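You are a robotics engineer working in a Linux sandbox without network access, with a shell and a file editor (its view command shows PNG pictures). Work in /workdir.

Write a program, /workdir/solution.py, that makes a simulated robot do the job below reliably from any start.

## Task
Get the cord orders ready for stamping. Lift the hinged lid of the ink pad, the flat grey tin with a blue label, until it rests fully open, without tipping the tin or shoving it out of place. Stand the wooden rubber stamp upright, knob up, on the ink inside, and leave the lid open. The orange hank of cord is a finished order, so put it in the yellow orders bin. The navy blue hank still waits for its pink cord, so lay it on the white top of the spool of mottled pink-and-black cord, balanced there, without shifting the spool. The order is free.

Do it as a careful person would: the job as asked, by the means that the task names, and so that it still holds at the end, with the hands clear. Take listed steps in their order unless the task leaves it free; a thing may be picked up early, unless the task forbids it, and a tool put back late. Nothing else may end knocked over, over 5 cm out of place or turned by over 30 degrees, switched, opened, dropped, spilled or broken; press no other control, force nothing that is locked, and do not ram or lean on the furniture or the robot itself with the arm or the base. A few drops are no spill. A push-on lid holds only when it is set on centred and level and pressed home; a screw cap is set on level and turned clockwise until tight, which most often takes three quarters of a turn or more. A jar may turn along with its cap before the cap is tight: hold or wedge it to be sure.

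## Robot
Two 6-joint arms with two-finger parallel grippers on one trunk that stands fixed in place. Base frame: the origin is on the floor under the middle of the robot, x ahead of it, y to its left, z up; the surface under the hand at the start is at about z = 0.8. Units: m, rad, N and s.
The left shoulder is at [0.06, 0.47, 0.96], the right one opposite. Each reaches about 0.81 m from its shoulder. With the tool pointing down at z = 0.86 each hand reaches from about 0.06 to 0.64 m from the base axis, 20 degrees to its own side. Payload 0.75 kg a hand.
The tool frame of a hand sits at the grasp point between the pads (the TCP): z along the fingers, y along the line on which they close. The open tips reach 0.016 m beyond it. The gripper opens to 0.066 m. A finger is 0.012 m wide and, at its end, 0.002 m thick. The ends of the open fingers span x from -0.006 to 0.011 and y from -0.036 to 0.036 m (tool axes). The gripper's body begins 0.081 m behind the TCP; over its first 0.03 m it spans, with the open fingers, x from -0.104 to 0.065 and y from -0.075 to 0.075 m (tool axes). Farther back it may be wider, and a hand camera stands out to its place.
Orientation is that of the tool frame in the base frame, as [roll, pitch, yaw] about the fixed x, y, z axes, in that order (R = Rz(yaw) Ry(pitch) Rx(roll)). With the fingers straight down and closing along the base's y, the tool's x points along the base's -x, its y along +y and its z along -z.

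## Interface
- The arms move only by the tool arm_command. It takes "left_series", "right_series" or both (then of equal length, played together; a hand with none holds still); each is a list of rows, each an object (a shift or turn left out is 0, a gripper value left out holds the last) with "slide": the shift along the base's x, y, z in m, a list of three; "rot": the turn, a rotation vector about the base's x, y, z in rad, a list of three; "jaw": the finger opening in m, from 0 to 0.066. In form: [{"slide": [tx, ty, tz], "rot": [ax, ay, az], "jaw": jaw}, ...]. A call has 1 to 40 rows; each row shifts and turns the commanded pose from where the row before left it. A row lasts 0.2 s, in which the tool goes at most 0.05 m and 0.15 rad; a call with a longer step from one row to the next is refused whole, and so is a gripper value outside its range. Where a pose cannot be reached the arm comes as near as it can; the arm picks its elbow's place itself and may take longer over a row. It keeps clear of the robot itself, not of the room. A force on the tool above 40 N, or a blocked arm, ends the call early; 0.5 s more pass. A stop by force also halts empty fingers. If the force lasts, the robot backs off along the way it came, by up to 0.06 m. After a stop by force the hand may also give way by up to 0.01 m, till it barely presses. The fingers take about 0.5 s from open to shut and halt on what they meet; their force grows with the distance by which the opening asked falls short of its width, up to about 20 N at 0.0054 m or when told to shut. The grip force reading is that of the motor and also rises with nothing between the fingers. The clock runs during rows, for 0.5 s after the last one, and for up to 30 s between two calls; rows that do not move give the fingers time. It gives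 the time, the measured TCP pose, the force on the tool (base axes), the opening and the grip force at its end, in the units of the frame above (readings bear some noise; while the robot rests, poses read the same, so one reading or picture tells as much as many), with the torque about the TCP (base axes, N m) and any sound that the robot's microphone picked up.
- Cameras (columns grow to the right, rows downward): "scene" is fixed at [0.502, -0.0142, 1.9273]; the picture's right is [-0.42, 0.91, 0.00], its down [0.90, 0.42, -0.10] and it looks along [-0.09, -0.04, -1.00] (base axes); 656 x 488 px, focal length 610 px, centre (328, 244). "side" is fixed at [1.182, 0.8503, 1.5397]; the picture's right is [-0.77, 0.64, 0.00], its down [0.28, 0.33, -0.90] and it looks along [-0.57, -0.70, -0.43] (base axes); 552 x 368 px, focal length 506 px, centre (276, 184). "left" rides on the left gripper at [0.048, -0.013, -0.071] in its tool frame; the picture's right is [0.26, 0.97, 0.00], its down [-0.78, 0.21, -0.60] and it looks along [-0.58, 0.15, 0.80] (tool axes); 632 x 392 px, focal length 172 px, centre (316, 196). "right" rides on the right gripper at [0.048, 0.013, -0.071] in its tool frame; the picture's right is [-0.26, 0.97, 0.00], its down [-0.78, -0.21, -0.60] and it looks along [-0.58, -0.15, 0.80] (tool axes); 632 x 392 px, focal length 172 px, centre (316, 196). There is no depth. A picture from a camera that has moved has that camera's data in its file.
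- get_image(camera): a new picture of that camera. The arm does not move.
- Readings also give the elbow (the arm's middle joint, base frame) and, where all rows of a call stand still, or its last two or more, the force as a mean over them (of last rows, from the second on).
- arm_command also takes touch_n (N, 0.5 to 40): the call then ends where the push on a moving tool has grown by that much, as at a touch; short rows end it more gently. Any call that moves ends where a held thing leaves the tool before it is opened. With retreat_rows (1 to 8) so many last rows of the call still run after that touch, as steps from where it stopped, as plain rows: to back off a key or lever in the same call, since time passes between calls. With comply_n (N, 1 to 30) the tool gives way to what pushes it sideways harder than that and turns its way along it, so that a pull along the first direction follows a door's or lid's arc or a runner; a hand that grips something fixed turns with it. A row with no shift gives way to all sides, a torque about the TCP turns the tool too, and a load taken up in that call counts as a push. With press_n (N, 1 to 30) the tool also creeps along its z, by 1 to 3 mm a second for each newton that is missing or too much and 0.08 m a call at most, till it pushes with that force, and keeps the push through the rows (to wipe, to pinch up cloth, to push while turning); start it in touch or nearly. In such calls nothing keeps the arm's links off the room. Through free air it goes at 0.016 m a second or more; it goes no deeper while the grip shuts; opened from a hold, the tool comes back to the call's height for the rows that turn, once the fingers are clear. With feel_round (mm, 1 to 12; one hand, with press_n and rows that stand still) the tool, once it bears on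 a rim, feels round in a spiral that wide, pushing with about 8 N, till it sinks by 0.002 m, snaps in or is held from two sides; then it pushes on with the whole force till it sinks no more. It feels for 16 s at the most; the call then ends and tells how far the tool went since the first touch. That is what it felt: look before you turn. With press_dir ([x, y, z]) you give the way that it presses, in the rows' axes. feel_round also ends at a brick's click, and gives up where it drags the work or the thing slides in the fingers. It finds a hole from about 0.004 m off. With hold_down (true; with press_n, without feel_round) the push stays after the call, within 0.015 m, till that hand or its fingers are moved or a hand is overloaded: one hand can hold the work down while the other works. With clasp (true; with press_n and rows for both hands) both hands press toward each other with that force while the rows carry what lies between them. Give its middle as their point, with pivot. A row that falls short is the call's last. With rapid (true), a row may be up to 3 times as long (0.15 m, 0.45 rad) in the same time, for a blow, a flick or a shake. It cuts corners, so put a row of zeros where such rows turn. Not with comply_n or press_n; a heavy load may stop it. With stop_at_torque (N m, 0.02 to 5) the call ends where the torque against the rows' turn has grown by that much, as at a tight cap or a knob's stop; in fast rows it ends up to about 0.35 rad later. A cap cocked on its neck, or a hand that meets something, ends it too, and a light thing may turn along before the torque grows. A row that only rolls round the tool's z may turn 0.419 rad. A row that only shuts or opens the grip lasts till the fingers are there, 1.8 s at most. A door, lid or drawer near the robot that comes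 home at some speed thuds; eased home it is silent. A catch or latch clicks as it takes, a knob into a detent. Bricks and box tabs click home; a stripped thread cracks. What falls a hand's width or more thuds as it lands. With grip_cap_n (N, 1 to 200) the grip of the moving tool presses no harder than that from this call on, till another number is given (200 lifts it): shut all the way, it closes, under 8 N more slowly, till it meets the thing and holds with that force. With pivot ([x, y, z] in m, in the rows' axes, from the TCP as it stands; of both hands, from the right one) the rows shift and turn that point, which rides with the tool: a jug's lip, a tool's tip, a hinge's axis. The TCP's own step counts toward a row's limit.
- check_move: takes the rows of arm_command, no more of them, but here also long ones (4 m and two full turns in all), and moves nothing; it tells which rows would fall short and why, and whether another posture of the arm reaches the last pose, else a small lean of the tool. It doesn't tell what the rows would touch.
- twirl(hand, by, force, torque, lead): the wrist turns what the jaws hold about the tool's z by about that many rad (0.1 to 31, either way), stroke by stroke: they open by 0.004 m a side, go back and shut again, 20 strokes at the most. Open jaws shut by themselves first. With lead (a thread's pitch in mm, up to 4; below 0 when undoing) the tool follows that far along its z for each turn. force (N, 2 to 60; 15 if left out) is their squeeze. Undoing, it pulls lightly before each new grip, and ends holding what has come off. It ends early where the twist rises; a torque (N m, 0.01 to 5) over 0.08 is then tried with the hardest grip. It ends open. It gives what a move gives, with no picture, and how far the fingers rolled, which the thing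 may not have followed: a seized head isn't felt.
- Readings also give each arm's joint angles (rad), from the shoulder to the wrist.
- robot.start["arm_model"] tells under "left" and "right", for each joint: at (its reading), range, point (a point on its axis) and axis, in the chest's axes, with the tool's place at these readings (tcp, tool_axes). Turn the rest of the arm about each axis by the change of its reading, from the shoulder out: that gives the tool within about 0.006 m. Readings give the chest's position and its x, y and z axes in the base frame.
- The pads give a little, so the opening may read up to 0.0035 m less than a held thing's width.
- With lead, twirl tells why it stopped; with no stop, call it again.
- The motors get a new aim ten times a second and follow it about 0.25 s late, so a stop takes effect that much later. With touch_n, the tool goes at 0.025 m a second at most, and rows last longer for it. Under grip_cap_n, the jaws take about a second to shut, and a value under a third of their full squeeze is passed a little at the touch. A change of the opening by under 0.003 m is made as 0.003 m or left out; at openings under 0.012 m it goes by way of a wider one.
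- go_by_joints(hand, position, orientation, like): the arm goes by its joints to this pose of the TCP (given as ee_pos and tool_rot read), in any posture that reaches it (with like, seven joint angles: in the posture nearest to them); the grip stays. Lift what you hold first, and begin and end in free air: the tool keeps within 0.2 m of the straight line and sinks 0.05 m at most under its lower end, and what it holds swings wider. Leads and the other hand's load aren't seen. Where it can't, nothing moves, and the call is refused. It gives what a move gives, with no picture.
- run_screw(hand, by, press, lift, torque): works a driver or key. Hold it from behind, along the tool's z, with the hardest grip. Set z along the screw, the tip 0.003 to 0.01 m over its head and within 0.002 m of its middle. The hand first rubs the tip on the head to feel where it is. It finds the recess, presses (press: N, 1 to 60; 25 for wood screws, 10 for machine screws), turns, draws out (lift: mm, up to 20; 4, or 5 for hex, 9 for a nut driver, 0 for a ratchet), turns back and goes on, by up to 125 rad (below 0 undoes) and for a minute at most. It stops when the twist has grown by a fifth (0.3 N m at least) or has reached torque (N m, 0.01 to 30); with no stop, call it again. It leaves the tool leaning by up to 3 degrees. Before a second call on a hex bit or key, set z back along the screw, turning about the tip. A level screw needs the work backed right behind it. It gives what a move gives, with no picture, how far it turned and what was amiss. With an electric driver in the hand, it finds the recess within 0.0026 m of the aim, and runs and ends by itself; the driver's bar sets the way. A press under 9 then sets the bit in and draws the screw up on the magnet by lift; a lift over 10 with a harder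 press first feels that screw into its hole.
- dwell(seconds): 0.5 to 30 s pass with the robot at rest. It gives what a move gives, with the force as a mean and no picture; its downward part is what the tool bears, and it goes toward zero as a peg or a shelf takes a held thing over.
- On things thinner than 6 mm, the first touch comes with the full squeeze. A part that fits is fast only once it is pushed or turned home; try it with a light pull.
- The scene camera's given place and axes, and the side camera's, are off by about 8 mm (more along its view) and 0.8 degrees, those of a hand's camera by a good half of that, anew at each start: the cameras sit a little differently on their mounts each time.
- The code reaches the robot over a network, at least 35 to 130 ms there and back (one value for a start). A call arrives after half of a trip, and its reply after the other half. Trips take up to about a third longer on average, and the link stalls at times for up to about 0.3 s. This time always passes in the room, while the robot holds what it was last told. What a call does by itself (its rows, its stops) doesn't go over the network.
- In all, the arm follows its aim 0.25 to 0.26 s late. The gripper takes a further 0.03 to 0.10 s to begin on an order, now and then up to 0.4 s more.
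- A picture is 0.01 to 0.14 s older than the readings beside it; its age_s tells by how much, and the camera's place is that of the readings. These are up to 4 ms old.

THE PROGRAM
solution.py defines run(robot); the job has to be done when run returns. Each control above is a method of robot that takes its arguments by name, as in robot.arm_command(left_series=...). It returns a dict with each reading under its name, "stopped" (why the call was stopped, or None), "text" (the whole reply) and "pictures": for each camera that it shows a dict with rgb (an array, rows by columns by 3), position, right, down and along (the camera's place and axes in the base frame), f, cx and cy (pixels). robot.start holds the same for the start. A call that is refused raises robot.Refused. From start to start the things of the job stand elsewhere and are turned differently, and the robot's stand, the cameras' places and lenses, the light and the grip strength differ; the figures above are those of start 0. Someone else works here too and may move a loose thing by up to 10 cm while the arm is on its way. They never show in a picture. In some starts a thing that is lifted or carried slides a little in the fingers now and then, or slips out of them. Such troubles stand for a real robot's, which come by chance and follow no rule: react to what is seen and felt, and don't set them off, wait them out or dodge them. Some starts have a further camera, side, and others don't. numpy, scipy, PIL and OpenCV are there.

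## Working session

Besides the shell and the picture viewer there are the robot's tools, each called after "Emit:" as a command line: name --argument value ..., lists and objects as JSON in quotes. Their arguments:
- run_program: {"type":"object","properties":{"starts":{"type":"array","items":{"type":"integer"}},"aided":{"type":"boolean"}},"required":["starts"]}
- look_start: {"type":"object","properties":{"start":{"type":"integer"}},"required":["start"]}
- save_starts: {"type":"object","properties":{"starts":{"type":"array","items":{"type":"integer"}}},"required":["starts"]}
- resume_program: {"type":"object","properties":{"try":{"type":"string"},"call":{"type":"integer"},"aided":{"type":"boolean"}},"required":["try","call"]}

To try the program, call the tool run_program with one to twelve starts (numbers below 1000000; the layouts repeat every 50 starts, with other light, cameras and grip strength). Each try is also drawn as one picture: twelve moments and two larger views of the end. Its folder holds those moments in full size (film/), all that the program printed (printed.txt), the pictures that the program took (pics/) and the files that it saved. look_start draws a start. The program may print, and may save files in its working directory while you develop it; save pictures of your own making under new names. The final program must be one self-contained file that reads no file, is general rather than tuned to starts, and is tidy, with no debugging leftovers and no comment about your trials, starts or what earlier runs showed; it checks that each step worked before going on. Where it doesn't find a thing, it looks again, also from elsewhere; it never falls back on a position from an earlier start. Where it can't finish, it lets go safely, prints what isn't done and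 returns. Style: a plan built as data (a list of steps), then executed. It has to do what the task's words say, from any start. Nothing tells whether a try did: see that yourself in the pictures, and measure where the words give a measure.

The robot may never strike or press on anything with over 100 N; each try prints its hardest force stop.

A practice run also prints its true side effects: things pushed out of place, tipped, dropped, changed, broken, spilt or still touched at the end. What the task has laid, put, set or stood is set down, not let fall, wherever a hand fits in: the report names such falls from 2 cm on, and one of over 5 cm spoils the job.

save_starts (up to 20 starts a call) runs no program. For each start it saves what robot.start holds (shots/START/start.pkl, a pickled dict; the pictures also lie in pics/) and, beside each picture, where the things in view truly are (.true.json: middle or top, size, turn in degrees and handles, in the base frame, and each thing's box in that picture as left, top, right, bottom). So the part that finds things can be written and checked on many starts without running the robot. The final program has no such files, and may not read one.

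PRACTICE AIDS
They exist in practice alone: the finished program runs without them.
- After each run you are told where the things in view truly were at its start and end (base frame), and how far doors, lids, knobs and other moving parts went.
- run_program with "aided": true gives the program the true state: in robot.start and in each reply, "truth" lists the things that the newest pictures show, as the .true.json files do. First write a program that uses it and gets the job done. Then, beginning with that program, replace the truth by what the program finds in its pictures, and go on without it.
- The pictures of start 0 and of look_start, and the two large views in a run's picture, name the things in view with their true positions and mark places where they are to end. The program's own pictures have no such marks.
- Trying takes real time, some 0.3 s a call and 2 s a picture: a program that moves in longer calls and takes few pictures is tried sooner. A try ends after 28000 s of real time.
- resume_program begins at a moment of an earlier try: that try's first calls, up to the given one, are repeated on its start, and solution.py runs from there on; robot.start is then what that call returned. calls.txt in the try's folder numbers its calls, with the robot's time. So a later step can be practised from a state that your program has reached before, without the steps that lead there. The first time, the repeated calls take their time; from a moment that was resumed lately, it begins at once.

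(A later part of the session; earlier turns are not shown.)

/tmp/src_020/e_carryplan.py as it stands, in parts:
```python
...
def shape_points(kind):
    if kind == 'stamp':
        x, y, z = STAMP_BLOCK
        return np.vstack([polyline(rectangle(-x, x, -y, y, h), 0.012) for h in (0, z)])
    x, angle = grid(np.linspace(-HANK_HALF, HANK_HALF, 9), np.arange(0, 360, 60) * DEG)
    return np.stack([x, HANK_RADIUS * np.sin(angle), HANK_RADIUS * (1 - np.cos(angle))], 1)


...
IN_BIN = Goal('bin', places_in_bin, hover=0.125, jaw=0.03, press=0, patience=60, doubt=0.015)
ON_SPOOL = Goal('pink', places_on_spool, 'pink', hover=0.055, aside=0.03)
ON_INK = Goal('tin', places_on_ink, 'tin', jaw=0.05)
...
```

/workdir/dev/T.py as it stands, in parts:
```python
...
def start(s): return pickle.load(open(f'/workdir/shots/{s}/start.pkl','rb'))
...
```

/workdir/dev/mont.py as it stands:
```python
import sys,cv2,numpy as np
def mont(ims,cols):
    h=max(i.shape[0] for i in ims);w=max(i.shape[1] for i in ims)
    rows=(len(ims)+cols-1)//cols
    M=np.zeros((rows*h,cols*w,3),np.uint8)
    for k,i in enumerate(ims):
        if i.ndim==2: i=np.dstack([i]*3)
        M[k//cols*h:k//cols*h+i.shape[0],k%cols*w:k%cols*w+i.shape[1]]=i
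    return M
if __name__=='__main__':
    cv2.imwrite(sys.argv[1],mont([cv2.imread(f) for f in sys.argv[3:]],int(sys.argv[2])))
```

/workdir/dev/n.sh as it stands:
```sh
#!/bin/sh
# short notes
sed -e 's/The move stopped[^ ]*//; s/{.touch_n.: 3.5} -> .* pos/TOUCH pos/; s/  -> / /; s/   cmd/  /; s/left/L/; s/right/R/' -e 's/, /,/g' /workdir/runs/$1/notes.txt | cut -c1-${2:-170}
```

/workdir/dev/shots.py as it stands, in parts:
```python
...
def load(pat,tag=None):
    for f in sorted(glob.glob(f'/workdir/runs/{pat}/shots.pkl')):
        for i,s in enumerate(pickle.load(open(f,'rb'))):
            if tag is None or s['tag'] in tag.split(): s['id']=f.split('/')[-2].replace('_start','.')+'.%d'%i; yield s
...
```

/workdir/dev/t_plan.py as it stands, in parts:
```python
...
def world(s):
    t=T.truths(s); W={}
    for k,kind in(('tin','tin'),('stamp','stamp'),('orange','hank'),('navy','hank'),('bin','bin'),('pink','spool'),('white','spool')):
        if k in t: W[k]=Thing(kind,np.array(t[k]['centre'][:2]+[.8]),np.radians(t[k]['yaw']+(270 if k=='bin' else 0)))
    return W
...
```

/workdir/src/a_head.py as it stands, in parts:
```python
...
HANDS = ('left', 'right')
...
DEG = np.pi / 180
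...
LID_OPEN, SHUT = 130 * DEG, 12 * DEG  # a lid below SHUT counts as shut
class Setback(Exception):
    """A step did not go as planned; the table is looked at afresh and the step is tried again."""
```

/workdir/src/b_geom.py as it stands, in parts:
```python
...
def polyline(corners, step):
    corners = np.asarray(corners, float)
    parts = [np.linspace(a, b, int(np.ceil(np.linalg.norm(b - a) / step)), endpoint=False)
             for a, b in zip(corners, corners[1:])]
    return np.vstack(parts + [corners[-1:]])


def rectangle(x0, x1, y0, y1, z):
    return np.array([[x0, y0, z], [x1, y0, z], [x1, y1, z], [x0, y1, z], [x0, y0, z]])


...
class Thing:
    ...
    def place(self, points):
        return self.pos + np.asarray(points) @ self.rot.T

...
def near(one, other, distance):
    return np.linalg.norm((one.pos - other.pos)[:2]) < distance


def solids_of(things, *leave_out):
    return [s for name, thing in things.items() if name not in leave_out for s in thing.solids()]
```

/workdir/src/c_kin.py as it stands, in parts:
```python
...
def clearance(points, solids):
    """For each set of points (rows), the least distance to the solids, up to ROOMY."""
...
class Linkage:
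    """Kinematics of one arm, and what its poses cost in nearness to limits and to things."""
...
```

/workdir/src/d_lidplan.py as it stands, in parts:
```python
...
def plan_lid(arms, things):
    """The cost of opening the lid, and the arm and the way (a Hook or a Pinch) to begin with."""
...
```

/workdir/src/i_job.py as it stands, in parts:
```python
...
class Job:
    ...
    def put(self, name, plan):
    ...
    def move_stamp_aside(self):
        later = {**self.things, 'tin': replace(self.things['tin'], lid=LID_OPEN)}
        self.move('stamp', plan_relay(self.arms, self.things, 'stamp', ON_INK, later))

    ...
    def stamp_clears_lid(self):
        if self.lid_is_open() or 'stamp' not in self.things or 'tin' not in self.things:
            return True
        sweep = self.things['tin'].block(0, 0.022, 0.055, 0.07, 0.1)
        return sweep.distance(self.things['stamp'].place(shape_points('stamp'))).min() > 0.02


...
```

Emit:
run_program --starts '[7,100,101,104,108,110,113,114,115,116]'

```text
start 7: the program ran to its end; ended at 301 s after 161 calls; force stops 0; side effects: none; picture: runs/028_start7/film.png
truly, at the start (base frame, m): ink pad's lid middle [0.294, 0.002, 0.818], turned to -0.0 degrees (shut 0.0, open 130.0); rubber stamp middle [0.5, 0.177, 0.839], turned -15.0 degrees; ink pad middle [0.299, 0.004, 0.808], turned -70.0 degrees; orange hank of cord middle [0.457, -0.141, 0.815], turned 175.0 degrees; order bin middle [0.55, -0.28, 0.862], turned -90.0 degrees; navy blue hank of cord middle [0.359, 0.236, 0.815], turned -143.0 degrees; pink camouflage cord spool middle [0.579, 0.038, 0.859], turned -51.0 degrees; white cord spool middle [0.597, 0.166, 0.856], turned -90.0 degrees
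truly, at the end (base frame, m): ink pad's lid middle [0.359, 0.026, 0.849], turned to 130.0 degrees (shut 0.0, open 130.0); rubber stamp middle [0.294, 0.001, 0.853], turned -70.0 degrees; ink pad middle [0.3, 0.004, 0.808], turned -70.0 degrees; orange hank of cord middle [0.495, -0.309, 0.819], turned 180.0 degrees; order bin middle [0.5, -0.309, 0.863], turned -90.0 degrees; navy blue hank of cord middle [0.58, 0.036, 0.93], turned 138.0 degrees; pink camouflage cord spool middle [0.579, 0.038, 0.859], turned -51.0 degrees; scale's ON key middle [0.563, -0.485, 0.838], slid to -0.0 (shut 0.0, open 0.004); scale's ZERO key middle [0.563, -0.513, 0.838], slid to -0.0 (shut 0.0, open 0.004); scale's gram and metre key middle [0.563, -0.541, 0.838], slid to -0.0 (shut 0.0, open 0.004)
truly, parts that move: ink pad's lid turns from 0 (shut) to 130 (open) degrees: -0 at the start, -0 to 130 on the way, 130 at the end; scale's ON key slides from 0 (shut) to 4 (open) mm: -0 at the start, -0 to -0 on the way, -0 at the end; scale's ZERO key slides from 0 (shut) to 4 (open) mm: -0 at the start, -0 to -0 on the way, -0 at the end; scale's gram and metre key slides from 0 (shut) to 4 (open) mm: -0 at the start, -0 to -0 on the way, -0 at the end; scale pan slides from -2 (shut) to 8 (open) mm: -0 at the start, -0 to -0 on the way, -0 at the end
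Setback: the bin is not where it was seen
All done.

start 100: the program ran to its end; ended at 274 s after 145 calls; force stops 0; side effects: none; picture: runs/028_start100/film.png
truly, at the start (base frame, m): ink pad's lid middle [0.343, 0.091, 0.818], turned to -0.0 degrees (shut 0.0, open 130.0); rubber stamp middle [0.469, 0.25, 0.839], turned 72.0 degrees; ink pad middle [0.343, 0.096, 0.808], turned -5.0 degrees; orange hank of cord middle [0.519, -0.055, 0.815], turned -12.0 degrees; order bin middle [0.591, -0.221, 0.862], turned 97.0 degrees; navy blue hank of cord middle [0.4, 0.266, 0.815], turned 85.0 degrees; pink camouflage cord spool middle [0.639, 0.081, 0.859], turned -103.0 degrees; white cord spool middle [0.647, 0.216, 0.856], turned -90.0 degrees
truly, at the end (base frame, m): ink pad's lid middle [0.333, 0.068, 0.849], turned to 130.0 degrees (shut 0.0, open 130.0); rubber stamp middle [0.325, 0.006, 0.853], turned -5.0 degrees; ink pad middle [0.327, 0.005, 0.808], turned -6.0 degrees; orange hank of cord middle [0.562, -0.227, 0.819], turned 9.0 degrees; order bin middle [0.591, -0.221, 0.863], turned 97.0 degrees; navy blue hank of cord middle [0.638, 0.076, 0.93], turned 138.0 degrees; pink camouflage cord spool middle [0.639, 0.081, 0.859], turned -103.0 degrees
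truly, parts that move: ink pad's lid turns from 0 (shut) to 130 (open) degrees: -0 at the start, -0 to 130 on the way, 130 at the end; scale's ON key slides from 0 (shut) to 4 (open) mm: -0 at the start, -0 to -0 on the way, -0 at the end; scale's ZERO key slides from 0 (shut) to 4 (open) mm: -0 at the start, -0 to -0 on the way, -0 at the end; scale pan slides from -2 (shut) to 8 (open) mm: -0 at the start, -0 to -0 on the way, -0 at the end; scale's gram and metre key slides from 0 (shut) to 4 (open) mm: -0 at the start, -0 to -0 on the way, -0 at the end
Setback: the tin is not where it was seen
All done.

start 101: the program ran to its end; ended at 228 s after 126 calls; force stops 0; side effects: none; picture: runs/028_start101/film.png
truly, at the start (base frame, m): ink pad's lid middle [0.328, 0.024, 0.818], turned to -0.0 degrees (shut 0.0, open 130.0); rubber stamp middle [0.44, 0.213, 0.839], turned -38.0 degrees; ink pad middle [0.333, 0.026, 0.808], turned -68.0 degrees; orange hank of cord middle [0.42, -0.176, 0.815], turned 100.0 degrees; order bin middle [0.605, -0.213, 0.862], turned 92.0 degrees; navy blue hank of cord middle [0.47, 0.379, 0.815], turned 44.0 degrees; pink camouflage cord spool middle [0.579, -0.046, 0.859], turned 150.0 degrees; white cord spool middle [0.597, 0.216, 0.856], turned -90.0 degrees; pink camouflage cord end middle [0.534, -0.08, 0.804]
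truly, at the end (base frame, m): ink pad's lid middle [0.394, 0.052, 0.849], turned to 130.0 degrees (shut 0.0, open 130.0); rubber stamp middle [0.33, 0.028, 0.853], turned -66.0 degrees; ink pad middle [0.336, 0.028, 0.808], turned -67.0 degrees; orange hank of cord middle [0.578, -0.218, 0.819], turned -179.0 degrees; order bin middle [0.605, -0.213, 0.863], turned 92.0 degrees; navy blue hank of cord middle [0.576, -0.049, 0.93], turned 131.0 degrees; pink camouflage cord spool middle [0.579, -0.047, 0.859], turned 150.0 degrees; scale's ZERO key middle [0.563, -0.463, 0.838], slid to -0.0 (shut 0.0, open 0.004); scale's gram and metre key middle [0.563, -0.491, 0.838], slid to -0.0 (shut 0.0, open 0.004); scale's ON key middle [0.563, -0.435, 0.838], slid to -0.0 (shut 0.0, open 0.004)
truly, parts that move: ink pad's lid turns from 0 (shut) to 130 (open) degrees: -0 at the start, -0 to 130 on the way, 130 at the end; scale's ZERO key slides from 0 (shut) to 4 (open) mm: -0 at the start, -0 to -0 on the way, -0 at the end; scale's gram and metre key slides from 0 (shut) to 4 (open) mm: -0 at the start, -0 to -0 on the way, -0 at the end; scale's ON key slides from 0 (shut) to 4 (open) mm: -0 at the start, -0 to -0 on the way, -0 at the end; scale pan slides from -2 (shut) to 8 (open) mm: -0 at the start, -0 to -0 on the way, -0 at the end
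All done.

start 104: the program ran to its end; ended at 278 s after 144 calls; force stops 0; side effects: none; picture: runs/028_start104/film.png
truly, at the start (base frame, m): ink pad's lid middle [0.418, 0.005, 0.818], turned to -0.0 degrees (shut 0.0, open 130.0); rubber stamp middle [0.357, 0.126, 0.839], turned -113.0 degrees; ink pad middle [0.423, 0.003, 0.808], turned -110.0 degrees; orange hank of cord middle [0.292, -0.086, 0.815], turned -120.0 degrees; order bin middle [0.552, -0.261, 0.862], turned 95.0 degrees; navy blue hank of cord middle [0.464, 0.322, 0.815], turned -160.0 degrees; pink camouflage cord spool middle [0.55, -0.087, 0.859], turned -177.0 degrees; pink camouflage cord end middle [0.531, -0.14, 0.804]; white cord spool middle [0.597, 0.166, 0.856], turned -90.0 degrees
truly, at the end (base frame, m): ink pad's lid middle [0.484, -0.019, 0.849], turned to 130.0 degrees (shut 0.0, open 130.0); rubber stamp middle [0.42, 0.004, 0.853], turned -110.0 degrees; ink pad middle [0.425, 0.002, 0.808], turned -110.0 degrees; orange hank of cord middle [0.534, -0.264, 0.819], turned -177.0 degrees; order bin middle [0.552, -0.261, 0.863], turned 95.0 degrees; navy blue hank of cord middle [0.551, -0.089, 0.93], turned 132.0 degrees; pink camouflage cord spool middle [0.55, -0.087, 0.859], turned -177.0 degrees; scale's ON key middle [0.563, -0.485, 0.838], slid to -0.0 (shut 0.0, open 0.004); scale's ZERO key middle [0.563, -0.513, 0.838], slid to -0.0 (shut 0.0, open 0.004); scale's gram and metre key middle [0.563, -0.541, 0.838], slid to -0.0 (shut 0.0, open 0.004)
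truly, parts that move: ink pad's lid turns from 0 (shut) to 130 (open) degrees: -0 at the start, -0 to 130 on the way, 130 at the end; scale's ON key slides from 0 (shut) to 4 (open) mm: -0 at the start, -0 to -0 on the way, -0 at the end; scale's ZERO key slides from 0 (shut) to 4 (open) mm: -0 at the start, -0 to -0 on the way, -0 at the end; scale's gram and metre key slides from 0 (shut) to 4 (open) mm: -0 at the start, -0 to -0 on the way, -0 at the end; scale pan slides from -2 (shut) to 8 (open) mm: -0 at the start, -0 to -0 on the way, -0 at the end
Setback: the orange may have been moved
All done.

start 108: the program ran to its end; ended at 255 s after 137 calls; force stops 0; side effects: none; picture: runs/028_start108/film.png
truly, at the start (base frame, m): ink pad's lid middle [0.366, 0.097, 0.818], turned to -0.0 degrees (shut 0.0, open 130.0); rubber stamp middle [0.49, 0.245, 0.839], turned -65.0 degrees; ink pad middle [0.361, 0.097, 0.808], turned 100.0 degrees; orange hank of cord middle [0.304, -0.109, 0.815], turned 150.0 degrees; order bin middle [0.608, -0.109, 0.862], turned 100.0 degrees; navy blue hank of cord middle [0.457, 0.368, 0.815], turned 8.0 degrees; pink camouflage cord spool middle [0.561, 0.093, 0.859], turned 138.0 degrees; white cord spool middle [0.597, 0.266, 0.856], turned -90.0 degrees; pink camouflage cord end middle [0.51, 0.069, 0.804]
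truly, at the end (base frame, m): ink pad's lid middle [0.296, 0.086, 0.849], turned to 130.0 degrees (shut 0.0, open 130.0); rubber stamp middle [0.36, 0.098, 0.853], turned -82.0 degrees; ink pad middle [0.358, 0.097, 0.808], turned 100.0 degrees; orange hank of cord middle [0.575, -0.112, 0.819], turned -171.0 degrees; order bin middle [0.608, -0.109, 0.862], turned 100.0 degrees; navy blue hank of cord middle [0.56, 0.097, 0.93], turned -44.0 degrees; pink camouflage cord spool middle [0.562, 0.092, 0.859], turned 138.0 degrees; scale's gram and metre key middle [0.563, -0.441, 0.838], slid to -0.0 (shut 0.0, open 0.004); scale's ZERO key middle [0.563, -0.413, 0.838], slid to -0.0 (shut 0.0, open 0.004); scale's ON key middle [0.563, -0.385, 0.838], slid to -0.0 (shut 0.0, open 0.004)
truly, parts that move: ink pad's lid turns from 0 (shut) to 130 (open) degrees: -0 at the start, -0 to 130 on the way, 130 at the end; scale's gram and metre key slides from 0 (shut) to 4 (open) mm: -0 at the start, -0 to -0 on the way, -0 at the end; scale's ZERO key slides from 0 (shut) to 4 (open) mm: -0 at the start, -0 to -0 on the way, -0 at the end; scale's ON key slides from 0 (shut) to 4 (open) mm: -0 at the start, -0 to -0 on the way, -0 at the end; scale pan slides from -2 (shut) to 8 (open) mm: -0 at the start, -0 to -0 on the way, -0 at the end
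Setback: the orange may have been moved
All done.

start 110: the program ran to its end; ended at 264 s after 118 calls; force stops 0; side effects: none; picture: runs/028_start110/film.png
truly, at the start (base frame, m): ink pad's lid middle [0.454, 0.1, 0.818], turned to -0.0 degrees (shut 0.0, open 130.0); rubber stamp middle [0.401, 0.192, 0.839], turned -2.0 degrees; ink pad middle [0.449, 0.098, 0.808], turned 105.0 degrees; orange hank of cord middle [0.434, -0.018, 0.815], turned 20.0 degrees; order bin middle [0.631, -0.173, 0.862], turned -99.0 degrees; navy blue hank of cord middle [0.371, 0.365, 0.815], turned -44.0 degrees; pink camouflage cord spool middle [0.6, 0.06, 0.859], turned -34.0 degrees; white cord spool middle [0.647, 0.266, 0.856], turned -90.0 degrees
truly, at the end (base frame, m): ink pad's lid middle [0.383, 0.082, 0.849], turned to 130.0 degrees (shut 0.0, open 130.0); rubber stamp middle [0.445, 0.097, 0.853], turned -77.0 degrees; ink pad middle [0.444, 0.097, 0.808], turned 104.0 degrees; orange hank of cord middle [0.473, 0.024, 0.815], turned 21.0 degrees; order bin middle [0.631, -0.173, 0.862], turned -99.0 degrees; navy blue hank of cord middle [0.6, 0.058, 0.93], turned -33.0 degrees; pink camouflage cord spool middle [0.601, 0.059, 0.859], turned -34.0 degrees
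truly, parts that move: ink pad's lid turns from 0 (shut) to 130 (open) degrees: -0 at the start, -0 to 130 on the way, 130 at the end; scale's ON key slides from 0 (shut) to 4 (open) mm: -0 at the start, -0 to -0 on the way, -0 at the end; scale's ZERO key slides from 0 (shut) to 4 (open) mm: -0 at the start, -0 to -0 on the way, -0 at the end
Setback: the orange is not where it was seen
Setback: no way to carry the orange was found
Setback: no way to carry the orange was found
Setback: no way to carry the orange was found
Setback: no way to carry the orange was found
Setback: no way to carry the orange was found
Not done: the orange hank lies in the yellow bin

start 113: the program ran to its end; ended at 237 s after 129 calls; force stops 0; side effects: none; picture: runs/028_start113/film.png
truly, at the start (base frame, m): ink pad's lid middle [0.34, 0.014, 0.818], turned to -0.0 degrees (shut 0.0, open 130.0); rubber stamp middle [0.365, 0.312, 0.839], turned -180.0 degrees; ink pad middle [0.338, 0.019, 0.808], turned 24.0 degrees; orange hank of cord middle [0.285, -0.094, 0.815], turned 18.0 degrees; order bin middle [0.55, -0.23, 0.862], turned -90.0 degrees; navy blue hank of cord middle [0.476, 0.357, 0.815], turned -95.0 degrees; pink camouflage cord spool middle [0.547, 0.022, 0.859], turned 22.0 degrees; white cord spool middle [0.597, 0.216, 0.856], turned -90.0 degrees; pink camouflage cord end middle [0.549, 0.078, 0.804]
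truly, at the end (base frame, m): ink pad's lid middle [0.312, 0.079, 0.849], turned to 130.0 degrees (shut 0.0, open 130.0); rubber stamp middle [0.339, 0.017, 0.853], turned -155.0 degrees; ink pad middle [0.338, 0.021, 0.808], turned 24.0 degrees; orange hank of cord middle [0.542, -0.234, 0.819], turned 0.0 degrees; order bin middle [0.55, -0.23, 0.863], turned -90.0 degrees; navy blue hank of cord middle [0.544, 0.024, 0.93], turned -49.0 degrees; pink camouflage cord spool middle [0.547, 0.021, 0.859], turned 22.0 degrees; scale's ZERO key middle [0.563, -0.463, 0.838], slid to -0.0 (shut 0.0, open 0.004); scale's gram and metre key middle [0.563, -0.491, 0.838], slid to -0.0 (shut 0.0, open 0.004); scale's ON key middle [0.563, -0.435, 0.838], slid to -0.0 (shut 0.0, open 0.004)
truly, parts that move: ink pad's lid turns from 0 (shut) to 130 (open) degrees: -0 at the start, -0 to 130 on the way, 130 at the end; scale's ZERO key slides from 0 (shut) to 4 (open) mm: -0 at the start, -0 to -0 on the way, -0 at the end; scale's gram and metre key slides from 0 (shut) to 4 (open) mm: -0 at the start, -0 to -0 on the way, -0 at the end; scale's ON key slides from 0 (shut) to 4 (open) mm: -0 at the start, -0 to -0 on the way, -0 at the end; scale pan slides from -2 (shut) to 8 (open) mm: -0 at the start, -0 to -0 on the way, -0 at the end
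All done.

start 114: the program ran to its end; ended at 295 s after 180 calls; force stops 0; side effects: none; picture: runs/028_start114/film.png
truly, at the start (base frame, m): ink pad's lid middle [0.396, -0.013, 0.818], turned to -0.0 degrees (shut 0.0, open 130.0); rubber stamp middle [0.44, 0.164, 0.839], turned -88.0 degrees; ink pad middle [0.395, -0.008, 0.808], turned 13.0 degrees; orange hank of cord middle [0.399, -0.187, 0.815], turned -116.0 degrees; order bin middle [0.621, -0.236, 0.862], turned -94.0 degrees; navy blue hank of cord middle [0.472, 0.39, 0.815], turned -20.0 degrees; pink camouflage cord spool middle [0.561, 0.081, 0.859], turned 115.0 degrees; pink camouflage cord end middle [0.505, 0.079, 0.804]; white cord spool middle [0.597, 0.216, 0.856], turned -90.0 degrees
truly, at the end (base frame, m): ink pad's lid middle [0.38, 0.054, 0.849], turned to 130.0 degrees (shut 0.0, open 130.0); rubber stamp middle [0.393, -0.008, 0.853], turned -166.0 degrees; ink pad middle [0.395, -0.008, 0.808], turned 14.0 degrees; orange hank of cord middle [0.592, -0.23, 0.819], turned 174.0 degrees; order bin middle [0.621, -0.236, 0.863], turned -94.0 degrees; navy blue hank of cord middle [0.56, 0.081, 0.93], turned 121.0 degrees; pink camouflage cord spool middle [0.563, 0.079, 0.859], turned 114.0 degrees; scale's ZERO key middle [0.563, -0.463, 0.838], slid to -0.0 (shut 0.0, open 0.004); scale's gram and metre key middle [0.563, -0.491, 0.838], slid to -0.0 (shut 0.0, open 0.004); scale's ON key middle [0.563, -0.435, 0.838], slid to -0.0 (shut 0.0, open 0.004)
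truly, parts that move: ink pad's lid turns from 0 (shut) to 130 (open) degrees: -0 at the start, -0 to 130 on the way, 130 at the end; scale's ZERO key slides from 0 (shut) to 4 (open) mm: -0 at the start, -0 to -0 on the way, -0 at the end; scale's gram and metre key slides from 0 (shut) to 4 (open) mm: -0 at the start, -0 to -0 on the way, -0 at the end; scale's ON key slides from 0 (shut) to 4 (open) mm: -0 at the start, -0 to -0 on the way, -0 at the end; scale pan slides from -2 (shut) to 8 (open) mm: -0 at the start, -0 to -0 on the way, -0 at the end
Setback: the bin is not where it was seen
All done.

start 115: the program ran to its end; ended at 245 s after 132 calls; force stops 0; side effects: none; picture: runs/028_start115/film.png
truly, at the start (base frame, m): ink pad's lid middle [0.409, -0.049, 0.818], turned to -0.0 degrees (shut 0.0, open 130.0); rubber stamp middle [0.4, 0.101, 0.839], turned 5.0 degrees; ink pad middle [0.406, -0.046, 0.808], turned 47.0 degrees; orange hank of cord middle [0.415, -0.187, 0.815], turned -42.0 degrees; order bin middle [0.648, -0.314, 0.862], turned -84.0 degrees; navy blue hank of cord middle [0.405, 0.277, 0.815], turned 69.0 degrees; pink camouflage cord spool middle [0.556, -0.031, 0.859], turned 138.0 degrees; white cord spool middle [0.597, 0.116, 0.856], turned -90.0 degrees
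truly, at the end (base frame, m): ink pad's lid middle [0.358, -0.001, 0.849], turned to 130.0 degrees (shut 0.0, open 130.0); rubber stamp middle [0.405, -0.044, 0.853], turned 46.0 degrees; ink pad middle [0.403, -0.044, 0.808], turned 46.0 degrees; orange hank of cord middle [0.631, -0.319, 0.819], turned -175.0 degrees; order bin middle [0.649, -0.314, 0.863], turned -84.0 degrees; navy blue hank of cord middle [0.563, -0.032, 0.93], turned -20.0 degrees; pink camouflage cord spool middle [0.556, -0.032, 0.859], turned 139.0 degrees; scale's ON key middle [0.563, -0.535, 0.838], slid to -0.0 (shut 0.0, open 0.004); scale's ZERO key middle [0.563, -0.563, 0.838], slid to -0.0 (shut 0.0, open 0.004); scale's gram and metre key middle [0.563, -0.591, 0.838], slid to -0.0 (shut 0.0, open 0.004)
truly, parts that move: ink pad's lid turns from 0 (shut) to 130 (open) degrees: -0 at the start, -0 to 130 on the way, 130 at the end; scale's ON key slides from 0 (shut) to 4 (open) mm: -0 at the start, -0 to -0 on the way, -0 at the end; scale's ZERO key slides from 0 (shut) to 4 (open) mm: -0 at the start, -0 to -0 on the way, -0 at the end; scale's gram and metre key slides from 0 (shut) to 4 (open) mm: -0 at the start, -0 to -0 on the way, -0 at the end; scale pan slides from -2 (shut) to 8 (open) mm: -0 at the start, -0 to -0 on the way, -0 at the end
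All done.

start 116: the program ran to its end; ended at 263 s after 143 calls; force stops 0; side effects: none; picture: runs/028_start116/film.png
truly, at the start (base frame, m): ink pad's lid middle [0.414, 0.01, 0.818], turned to -0.0 degrees (shut 0.0, open 130.0); rubber stamp middle [0.337, 0.137, 0.839], turned 100.0 degrees; ink pad middle [0.419, 0.008, 0.808], turned -110.0 degrees; orange hank of cord middle [0.278, -0.173, 0.815], turned -22.0 degrees; order bin middle [0.541, -0.207, 0.862], turned 95.0 degrees; navy blue hank of cord middle [0.332, 0.252, 0.815], turned -146.0 degrees; pink camouflage cord spool middle [0.55, -0.045, 0.859], turned -17.0 degrees; white cord spool middle [0.597, 0.216, 0.856], turned -90.0 degrees
truly, at the end (base frame, m): ink pad's lid middle [0.479, -0.016, 0.849], turned to 130.0 degrees (shut 0.0, open 130.0); rubber stamp middle [0.414, 0.009, 0.853], turned 71.0 degrees; ink pad middle [0.419, 0.005, 0.808], turned -110.0 degrees; orange hank of cord middle [0.533, -0.205, 0.819], turned 5.0 degrees; order bin middle [0.541, -0.207, 0.863], turned 95.0 degrees; navy blue hank of cord middle [0.552, -0.049, 0.93], turned 127.0 degrees; pink camouflage cord spool middle [0.551, -0.046, 0.859], turned -17.0 degrees; scale's ZERO key middle [0.563, -0.463, 0.838], slid to -0.0 (shut 0.0, open 0.004); scale's gram and metre key middle [0.563, -0.491, 0.838], slid to -0.0 (shut 0.0, open 0.004); scale's ON key middle [0.563, -0.435, 0.838], slid to -0.0 (shut 0.0, open 0.004)
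truly, parts that move: ink pad's lid turns from 0 (shut) to 130 (open) degrees: -0 at the start, -0 to 130 on the way, 130 at the end; scale's ZERO key slides from 0 (shut) to 4 (open) mm: -0 at the start, -0 to -0 on the way, -0 at the end; scale's gram and metre key slides from 0 (shut) to 4 (open) mm: -0 at the start, -0 to -0 on the way, -0 at the end; scale's ON key slides from 0 (shut) to 4 (open) mm: -0 at the start, -0 to -0 on the way, -0 at the end; scale pan slides from -2 (shut) to 8 (open) mm: -0 at the start, -0 to -0 on the way, -0 at the end
Setback: the navy is not where it was seen
All done.
```

```bash
cd /workdir; export OMP_NUM_THREADS=1 OPENBLAS_NUM_THREADS=1; sh dev/n.sh 028_start110 150 | head -16; cat dev/t_plan.py; python3 - <<'E'
exec(open('/workdir/dev/shots.py').read())
S=list(load('028_start110','scene')); cv2.imwrite('/tmp/v.png',cv2.resize(S[2]['rgb'][150:488,60:560,::-1],None,fx=1.6,fy=1.6))
E
```

```text
survey#0 t14 ti(450,97,800) st(401,190,800) or(436,-20,800) na(370,362,800) bi(632,-173,800) pink? lid 0/None S1
== the spool of pink-and-black cord is picked out
  look#1 l spool 1 [-1 -1  0] [ 0 -1  0  0] q0.99 n280 w0.0661
  pinkness 0.58
survey#2 t32 ti(451,98,800) st(401,190,800) or(436,-19,800) na(371,363,800) bi(633,-173,800) pi(600,60,800) lid 0/None S2
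== the orange hank lies in the yellow bin
  look#3 r orange [-4 -3  3] [ 0  2 -5  0] q0.92 n392 w0.0661
  look#4 r orange [ 15 -15  -2] [-1  3 -4  0] q0.32 n488 w0.0661
SETBACK the orange is not where it was seen
survey#5 t66 ti(451,98,800) st(401,190,800) or(474,23,800) na(371,363,800) bi(633,-173,800) pi(600,60,800) lid 0/None S2
== the orange hank lies in the yellow bin
SETBACK no way to carry the orange was found
survey#6 t76 ti(451,98,800) st(401,190,800) or(474,23,800) na(371,363,800) bi(633,-173,800) pi(600,60,800) lid 0/None S2
== the orange hank lies in the yellow bin
SETBACK no way to carry the orange was found
survey#7 t86 ti(451,98,800) st(401,190,800) or(474,23,800) na(371,363,800) bi(633,-173,800) pi(600,60,800) lid 0/None S2
exec(open('/workdir/dev/shots.py').read())
from multiprocessing import Pool
def world(s):
    t=T.truths(s); W={}
    for k,kind in(('tin','tin'),('stamp','stamp'),('orange','hank'),('navy','hank'),('bin','bin'),('pink','spool'),('white','spool')):
        if k in t: W[k]=Thing(kind,np.array(t[k]['centre'][:2]+[.8]),np.radians(t[k]['yaw']+(270 if k=='bin' else 0)))
    return W
def one(s):
    W=world(s); A=[Linkage(T.start(s),h) for h in HANDS]; o=[]; t0=time.time()
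    for name,goal in(('orange',IN_BIN),('navy',ON_SPOOL),('stamp',ON_INK)):
        if name=='stamp':
            c,a,w=plan_lid(A,W); o.append('lid %s%.1f'%(a.hand[0],c)+(' P%d(%.1f)'%(round(w.lift/DEG),w.cost) if isinstance(w,Pinch) else '')); W['tin'].lid=LID_OPEN
        c=min((plan_carry(a,W,name,goal) for a in A),key=lambda c:c.cost); o.append('%s%.1f'%(c.arm.hand[0],c.cost) if c.arm else 'INF')
        if not c.arm or c.grasp.cost>8: r=plan_relay(A,W,name,goal,W); o[-1]+='(relay %.1f)'%r.cost
        if name=='orange': W.pop(name)
        if name=='navy': W[name]=Thing('hank',W['pink'].pos+[0,0,.118],-.7)
    return '%d: '%s+' '.join(o)+' %ds'%(time.time()-t0)
if __name__=='__main__': print(*Pool(2).map(one,list(map(int,sys.argv[1:])) or range(35)),sep='\n')
```

View /tmp/v.png

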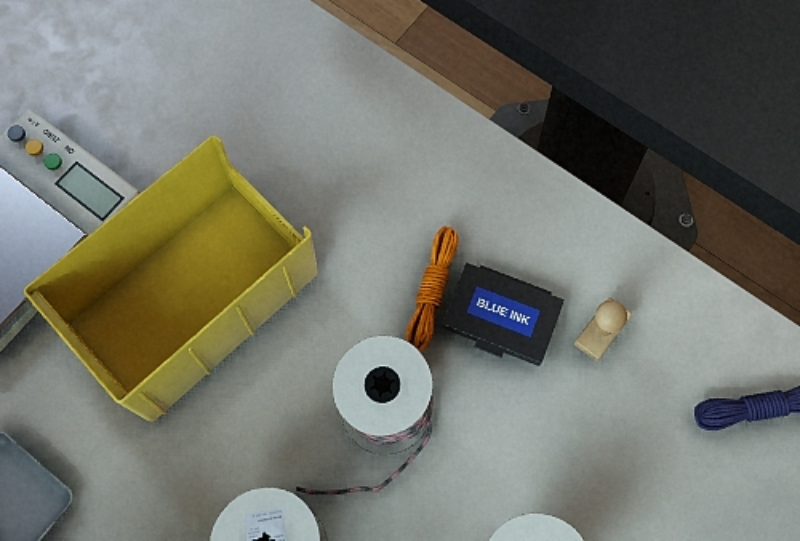

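```bash
cd /workdir; python3 - <<'E'
import glob,re,numpy as np
n=0;out=[]
for d in sorted(glob.glob('runs/0*')):
    try: L=open(d+'/notes.txt').read().split('\n')
    except: continue
    if int(d[5:8])<9: continue
    n+=1; prev=None; sb=None
    for l in L:
        if l.startswith('SETBACK'): sb=l
        if l.startswith('survey'):
            cur={m[0]:np.array(list(map(int,m[1:]))) for m in re.findall(r' (\w\w)\((-?\d+),(-?\d+),(\d+)',l)}
            if prev and sb and ('moved' in sb or 'not where' in sb):
                for k in cur:
                    if k in prev and 30<np.linalg.norm(cur[k][:2]-prev[k][:2])<130: out.append((k,d[5:].replace('_start','.'),tuple(prev[k][:2].tolist()),tuple((cur[k]-prev[k])[:2].tolist()),int(np.linalg.norm((cur[k]-prev[k])[:2]))))
            prev=cur; sb=None
print(n,len(out))
for o in sorted(out): print(*o,end='; ')
E
cat src/g_survey.py
```

```text
62 19
bi 012.2 (535, -163) (40, 90) 98; bi 020.2 (530, -163) (87, -27) 91; bi 028.7 (553, -269) (-49, -37) 61; na 012.13 (476, 357) (-42, 52) 66; na 017.23 (364, 314) (44, -60) 74; na 017.30 (369, 237) (-56, -9) 56; na 020.27 (348, 403) (54, 1) 54; na 027.22 (547, 61) (15, -42) 44; na 028.116 (330, 253) (94, 24) 97; or 020.26 (407, -258) (3, 66) 66; or 028.104 (290, -85) (3, -53) 53; or 028.110 (436, -19) (38, 42) 56; or 028.114 (393, -184) (47, -14) 49; st 019.73 (315, 148) (-45, -31) 54; ti 012.7 (299, 4) (69, 57) 89; ti 014.15 (406, -46) (-97, 24) 99; ti 014.16 (419, 8) (-72, -27) 76; ti 020.22 (412, 55) (-6, 87) 87; ti 028.100 (339, 98) (-16, -93) 94; # ---------------------------------------------------------------- finding the things

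AREA = np.array([[0.2, -0.46], [0.71, 0.54]])
LEAST_MATCH = dict(tin=0.55, bin=0.4, stamp=0.5, orange=0.55, navy=0.5)


def colours(view):
    """Log ratios of red to green and of green to blue, and the log brightness, all against the table's own."""
    x, y = grid(np.arange(0.3, 0.62, 0.01), np.arange(-0.3, 0.4, 0.01))
    uv = view.project(np.stack([x, y, np.full(len(x), TABLE)], 1))
    table = np.stack([sample(view.rgb[..., c], uv) for c in range(3)], 1)[sample(view.free, uv) > 0.99]
    pale = table[table.min(1) > 0.6 * table.max(1)]
    white = np.median(pale, 0) if len(pale) else np.full(3, 160)
    logs = np.log(ndi.gaussian_filter(view.rgb, (0.7, 0.7, 0)) / white + 0.05)
    return logs[..., 0] - logs[..., 1], logs[..., 1] - logs[..., 2], logs.max(2)


def likenesses(view):
    """For each colour of the job, how like it each pixel is, from 0 to 1."""
    red, yellow, bright = colours(view)
    pale = ndi.binary_opening((np.abs(red) < 0.15) & (np.abs(yellow) < 0.3) & (bright > -0.45), iterations=4)
    patches, table = ndi.label(pale)[0], np.zeros(pale.shape, np.uint8)
    pale &= np.bincount(patches.ravel())[patches] > 0.02 * pale.sum()
    if pale.any():
        cv2.fillConvexPoly(table, cv2.convexHull(cv2.findNonZero(pale.astype(np.uint8))), 1)
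    vivid = ndi.maximum_filter(ramp(yellow, 0.65, 0.95), 7)
    overexposed = ramp(view.rgb[..., 0], 170, 255) ** 2
    fine, coarse = (ndi.gaussian_filter(view.rgb[..., 1], sigma) for sigma in (0.6, 1.7))
    strands = ramp(ndi.median_filter(ndi.gaussian_filter(np.abs(fine - coarse) / (coarse + 25), 1), 7), 0.014, 0.03)
    return dict(table=table, orange=ramp(yellow + 0.4 * overexposed, 0.6, 1.0) * ramp(red + 0.35 * overexposed, 0.25, 0.52) * strands,
                navy=ramp(yellow, -0.2, -0.45) * ramp(red, -0.33, -0.2),
                ink=ramp(yellow, -0.3, -0.6) * ramp(red, 0.0, -0.25),
                bin=ramp(yellow, 0.45, 0.85),
                wood=ramp(red + yellow, 0.05, 0.3) * ramp(bright, -1.0, -0.3) * (1 - vivid) * table,
                black=ramp(bright, -0.3, -1.2))


def candidates(view, likeness, half, height, count, gap=2):
    """The level poses (score, place, yaw) at which a box of this size stands out most from all its sides."""
    cell, size = 0.0025, 460
    inner, strip = 2 * np.round(np.divide(half, cell)).astype(int) + 1, 5
    found = []
    for yaw in np.arange(0, 180, 7.5 if half[0] > half[1] else 180) * DEG:
        axes = about(2, yaw)[:, :2] * cell
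        corner = np.r_[AREA.mean(0), height] - axes @ [size / 2, size / 2]
        to_camera = view.rot.T @ np.column_stack([axes, corner - view.pos])
        to_pixels = np.vstack([view.focal * to_camera[:2] + np.outer(view.centre, to_camera[2]), to_camera[2]])
        plan, free = (cv2.warpPerspective(image.astype(np.float32), to_pixels, (size, size), flags=cv2.WARP_INVERSE_MAP + 1)
                      for image in (likeness * view.free, view.free))
        sides = [np.roll(cv2.blur(plan, shape), sign * ((inner[axis] + strip) // 2 + gap), 1 - axis)
                 for axis, shape in enumerate([(strip, int(inner[1])), (int(inner[0]), strip)]) for sign in (-1, 1)]
        score = cv2.blur(plan, tuple(inner.tolist())) - 0.5 * (np.mean(sides, 0) + np.max(sides, 0))
        rows, columns = np.nonzero((score > 0.1) & (score == cv2.dilate(score, np.ones((15, 15)))))
        for value, place in zip(score[rows, columns], corner + np.column_stack([columns, rows]) @ axes.T):
            if (AREA[0] < place[:2]).all() and (place[:2] < AREA[1]).all():
                found.append((value, place, yaw))
    best = []
    for entry in sorted(found, key=lambda entry: -entry[0]):
        if all(np.linalg.norm(entry[1] - other[1]) > 0.04 for other in best):
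            best.append(entry)
    return best[:count]


def best_fit(view, model, guesses, radius, keep=3):
    """Of guessed poses, the one whose outline matches the picture best once fitted, and that match."""
    def worth(found):
        """The farther a lid has swung past upright, the more of the picture it explains."""
        angle = found[1][6]
        return found[0] * (1 + 0.35 * ramp(angle, 75 * DEG, LID_OPEN) + 0.02 * (angle < SHUT))

    fits = [Fit(view, model, thing, thing.pos, spacing=2.5) for thing in guesses]
    tried = [(*fit.search(np.r_[np.zeros(6), fit.thing.lid], radius, 0.002, 1.8), fit) for fit in fits]
    fitted = []
    for _, state, fit in sorted(tried, key=worth)[-keep:]:
        spread = np.array([0.01, 0.01, 0.001, 0.001, 0.001, 0.15, 0.2 if state[6] else 0.0001])
        state, _, _ = fit.refine(state, state, spread, (4, 3, 2, 2))
        fitted.append((*fit.search(state, 0, 1, 1.5), fit))
    if not fitted:
        return 0, None
    match, state, fit = max(fitted, key=worth)
    pos = fit.pivot - turn(-state[3:6]) @ state[:3] * [1, 1, 0]
    return match, replace(fit.thing, pos=pos, yaw=fit.thing.yaw - state[5], lid=state[6] if state[6] > SHUT else 0.0)


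def best_of(finds):
    return max(finds, key=lambda found: found[0], default=(0, None))


def on_table(place):
    return np.r_[place[:2], TABLE]


def find_tin(view, like, heading=None):
    """From above, a lid that is ajar looks much like a shut one turned round; a `heading` known before settles that."""
    spots = [spot for colour, half, count in (('ink', (0.035, 0.014), 2), ('ink', (0.05, 0.03), 1), ('black', (0.053, 0.035), 1))
             for spot in candidates(view, like[colour], half, TABLE + 0.02, count)]
    guesses = [Thing('tin', on_table(place), yaw + flip, lid * DEG) for _, place, yaw in spots for flip in (0, np.pi)
               for lid in (128, 112, 95, 80, 65, 50, 35, 20, 0) if heading is None or np.cos(yaw + flip - heading) > 0]
    over_table = copy.copy(view)
    over_table.free = view.free * like['table']
    return best_fit(over_table, tin_model, guesses, 0.034, 5)


def find_bin(view, like):
    guesses = [Thing('bin', on_table(place), yaw + off * DEG) for _, place, yaw in
               candidates(view, like['bin'], BIN_HALF, TABLE + BIN_RIM, 1) for off in (-6, 0, 6, 174, 180, 186)]
    return best_fit(view, bin_model, guesses, 0.026)


def find_hank(view, like, name, foot=TABLE):
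    """A hank is narrower when it lies on its side, so the colour along it counts as much as its outline."""
    spine = polyline([[-0.055, 0, 0.02], [0.055, 0, 0.02]], 0.004)
    fits = [best_fit(view, MODELS[name], [Thing('hank', np.r_[place[:2], foot], yaw)], 0.008)
            for _, place, yaw in candidates(view, like[name], (0.062, 0.01), foot + HANK_RADIUS, 3)]
    return best_of(((match + sample(like[name], view.project(hank.place(spine))).mean()) / 2, hank) for match, hank in fits)


def find_stamp(view, like, foot=TABLE):
    """The stamp stands or, after a slip, lies on a side, where its white label takes something off the match."""
    def guesses(place, fall):
        for yaw in np.arange(0, 180 if fall == UPRIGHT else 360, 15) * DEG:
            stamp = Thing('stamp', np.r_[place[:2], foot + STAMP_RESTS[fall]], yaw, fall=fall)
            yield replace(stamp, pos=stamp.pos - 0.03 * stamp.rot[:, 2] * [1, 1, 0])

    finds = []
    for colour, place, _ in candidates(view, like['wood'], (0.027, 0.014), foot + 0.03, 5):
        for fall, allowance in zip(STAMP_RESTS, (1, 1.12, 1)):
            match, stamp = best_fit(view, stamp_model, guesses(place, fall), 0.02)
            finds.append((0.7 * allowance * match + 0.3 * colour, stamp))
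    return best_of(finds)


def find_spools(view, like):
    """Spools are told by the round black hole in their white top."""
    holes = candidates(view, like['black'], (0.01, 0.01), TABLE + SPOOL_TOP, 8, gap=4)
    fits = [best_fit(view, lambda *at: spool_model(*at)[1:], [Thing('spool', on_table(place))], 0.006) for _, place, _ in holes]
    return [spool for match, spool in fits if match > 0.8]


def seen_on(view, thing, support, height, half):
    """Whether the camera sees the thing's middle in front of this much of the support's top."""
    middle = view.project(thing.pos + 0.015 * UP)
    return (np.abs(support.local(view.hit(middle, TABLE + height + 0.015))[:2]) < half).all()


def find_things(view, like, spools, tin_heading):
    """The things of the job that the view shows, by name. A hank may lie on a spool, the stamp may stand on the tin."""
    found = dict(tin=find_tin(view, like, tin_heading), bin=find_bin(view, like), stamp=find_stamp(view, like))
    tin, stamp = found['tin'][1], found['stamp'][1]
    if tin and stamp and seen_on(view, stamp, tin, INK_TOP, (0.055, 0.038)):
        found['stamp'] = find_stamp(view, like, TABLE + INK_TOP)
    if tin:
        ink = cv2.convexHull(view.project(tin.place(box(-0.05, 0.05, -0.032, 0.032, 0.013, 0.02))).round().astype(np.int32))
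        like = {**like, 'navy': cv2.fillConvexPoly(like['navy'].copy(), ink, 0)}
    for name in ('orange', 'navy'):
        found[name] = _, hank = find_hank(view, like, name)
        if hank and any(seen_on(view, hank, spool, SPOOL_TOP, SPOOL_RADIUS) for spool in spools):
            found[name] = find_hank(view, like, name, TABLE + SPOOL_TOP)
    return {name: thing for name, (match, thing) in found.items() if match > LEAST_MATCH[name]}


def pinkness(view, spool):
    """How much the side of the spool that faces the camera looks like mottled pink-and-black cord, from 0 to 1."""
    toward = view.pos - spool.pos
    angle, height = grid(np.arctan2(toward[1], toward[0]) + np.linspace(-0.7, 0.7, 25), np.linspace(0.02, 0.07, 25))
    uv = view.project(spool.place(np.stack([0.037 * np.cos(angle), 0.037 * np.sin(angle), height], 1)))
    red, yellow, bright = (sample(channel, uv[sample(view.free, uv) > 0.99]) for channel in colours(view))
    pink = (red > 0.18) & (red < 0.9) & (np.abs(yellow) < 0.6 * red)
    return pink.sum() / len(uv) * ramp(bright.std(), 0.1, 0.18) if pink.any() else 0.0
```

```bash
cd /workdir; export OMP_NUM_THREADS=1 OPENBLAS_NUM_THREADS=1; cat dev/T.py; cat > dev/t_mc.py <<'E'
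exec(open('/workdir/dev/t_plan.py').read().split('def one')[0])
class FakeJob(Job):
    def __init__(self,A,W): self.arms,self.things,self.log,self.seen=A,W,[],W; self.open_from=LID_OPEN-3*DEG
    def move(self,name,plan):
        if not plan.arm: raise Setback('INF')
        rot=plan.put.rot@plan.grasp.rot.T; self.goal=plan.goal.target
        self.things[name]=Thing(self.things[name].kind,plan.put.pos-rot@plan.grasp.pos,np.arctan2(rot[1,0],rot[0,0]))
        if self.goal=='bin': self.things[name].pos[2]=.805
        self.log.append('%s%s%.1f/%.1f'%(plan.arm.hand[0],'' if self.goal else '~',plan.grasp.cost,plan.put.cost)); self.worst=max(self.worst,plan.grasp.cost)
    worst=0
def pts(t):
    if t.kind=='tin': return t.place(polyline(rectangle(-.055,.055,-.046,.038,.01),.008))
    if t.kind=='bin': return t.place(polyline(rectangle(-.1175,.1175,-.075,.075,.01),.008))
    return t.place(shape_points(t.kind))
def moved(s,name,k):
    rng=np.random.default_rng([s,k,len(name),ord(name[0])]); W=world(s)
    for n in {'orange':(),'bin':(),'navy':('orange',)}.get(name,('orange','navy')): W.pop(n,0)
    if name in('tin','stamp'): W['navy']=Thing('hank',W['pink'].pos+[0,0,.118],-.7)
    for _ in range(200):
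        a=rng.uniform(0,6.283); d=rng.uniform(.05,.1)*np.array([np.cos(a),np.sin(a),0])
        P=np.vstack([pts(replace(W[name],pos=W[name].pos+f*d)) for f in (.33,.66,1)])
        if clearance(P,solids_of(W,name))>.003 and P[:,0].min()>.215 and P[:,0].max()<.77 and P[:,1].min()>-.42: W[name]=replace(W[name],pos=W[name].pos+d); return W
def carry(J,name,goal):
    for _ in range(4):
        J.carry(name,goal)
        if J.goal: return
    raise Setback('LOOP')
def one(a):
    s,name,k=a; W=moved(s,name,k)
    if W is None: return None
    J=FakeJob([Linkage(T.start(s),h) for h in HANDS],W); t0=time.time(); ok=True; where=W[name].pos[:2].round(3); gap=clearance(pts(W[name]),solids_of(W,name))
    try:
        if name in('orange','bin'): carry(J,'orange',IN_BIN)
        elif name=='navy': carry(J,'navy',ON_SPOOL)
        else:
            if not J.stamp_clears_lid(): J.move_stamp_aside()
            c,arm,w=plan_lid(J.arms,W)
            if not np.isfinite(c) and near(W['stamp'],W['tin'],.16): J.move_stamp_aside(); c,arm,w=plan_lid(J.arms,W)
            J.log.append('lid %s%.1f'%(type(w).__name__[0],c))
            if not np.isfinite(c): raise Setback('LID')
            J.worst=max(J.worst,c/2); W['tin'].lid=LID_OPEN; carry(J,'stamp',ON_INK)
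    except Setback as e: ok=False; J.log.append(str(e))
    return a,ok,J.worst,'%d,%s,%d %s gap%d %s %ds'%(s,name,k,where,gap*1e3,' '.join(J.log),time.time()-t0)
if __name__=='__main__':
    if ',' in sys.argv[1]: jobs=[(int(a),b,int(c)) for a,b,c in (x.split(',') for x in sys.argv[1:])]
    else: jobs=[(s,n,k) for n in sys.argv[1].split() for s in range(35) for k in range(int(sys.argv[2]))]
    R=[r for r in Pool(2).map(one,jobs,1) if r]
    for a,ok,w,t in R:
        if not ok or w>8 or ',' in sys.argv[1]: print('' if ok else 'FAIL',t)
    for n in sorted({r[0][1] for r in R}): print(n,sum(r[1] for r in R if r[0][1]==n),'of',sum(r[0][1]==n for r in R))
E
time python3 dev/t_mc.py "orange navy bin" 4
```

```text
import pickle,json,glob,os,numpy as np
NAMES={'ink pad':'tin',"ink pad's lid":'lid','rubber stamp':'stamp','orange hank of cord':'orange','navy blue hank of cord':'navy','order bin':'bin','pink camouflage cord spool':'pink','white cord spool':'white'}
def truths(s):
    T={}
    for f in sorted(glob.glob(f'/workdir/shots/{s}/pics/*.true.json')):
        for t in json.load(open(f))['things']: T[NAMES.get(t['name'],t['name'])]=t
    return T
def start(s): return pickle.load(open(f'/workdir/shots/{s}/start.pkl','rb'))
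if __name__=='__main__':
    for s in range(35):
        T=truths(s); d=start(s)
        f=lambda k:'%s(%d,%d,%d)'%(k[0:2],T[k]['centre'][0]*1e3,T[k]['centre'][1]*1e3,T[k].get('yaw',0)) if k in T else k+'?'
        print(s,*[f(k) for k in('tin','stamp','orange','navy','bin','pink','white')],np.round(np.array(d['arm_model']['left']['point'][1])+d['chest position'],3),[k for k in T if k not in NAMES.values()])
Still running in the background as job /tmp/bash_jobs.1000/8885355aa3c3 (pid 7394).
```

```bash
tail -n +15 /tmp/bash_jobs.1000/8885355aa3c3/stdout; cat /tmp/bash_jobs.1000/8885355aa3c3/stderr
```

```text
FAIL 13,orange,2 [ 0.338 -0.056] gap6 INF 2s
FAIL 13,orange,3 [ 0.373 -0.048] gap10 INF 2s
 21,orange,1 [ 0.519 -0.008] gap9 r9.9/8.3 10s
 26,orange,3 [ 0.444 -0.322] gap23 r9.3/8.8 12s
FAIL 9,bin,2 [ 0.652 -0.169] gap30 INF 260s
FAIL 14,bin,1 [ 0.55  -0.247] gap8 INF 1s
FAIL 17,bin,3 [ 0.581 -0.115] gap26 INF 1s
FAIL 33,bin,0 [ 0.621 -0.081] gap16 INF 321s
FAIL 33,bin,2 [ 0.675 -0.181] gap30 INF 322s
FAIL 33,bin,3 [ 0.666 -0.118] gap30 INF 323s
bin 134 of 140
navy 140 of 140
orange 137 of 140

real	22m34.551s
user	34m36.820s
sys	3m5.203s
```

```bash
cd /workdir; export OMP_NUM_THREADS=1 OPENBLAS_NUM_THREADS=1; time python3 dev/t_mc.py "tin stamp" 4 > /tmp/mc2.txt 2>&1; cat /tmp/mc2.txt
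```

```text
FAIL 6,tin,0 [0.486 0.045] gap11 lid Hinf LID 0s
FAIL 10,tin,1 [0.499 0.142] gap8 l~0.0/0.0 lid Hinf LID 5s
FAIL 10,tin,2 [0.495 0.05 ] gap8 lid Hinf LID 0s
FAIL 26,tin,2 [ 0.509 -0.099] gap10 lid Hinf LID 1s
FAIL 30,tin,0 [ 0.508 -0.067] gap4 lid Hinf LID 3s
FAIL 32,tin,0 [ 0.503 -0.07 ] gap21 lid Hinf LID 2s
FAIL 14,stamp,2 [0.522 0.169] gap11 lid H0.1 INF 2s
stamp 139 of 140
tin 134 of 140
real	4m9.009s
user	8m7.849s
sys	0m2.240s
```

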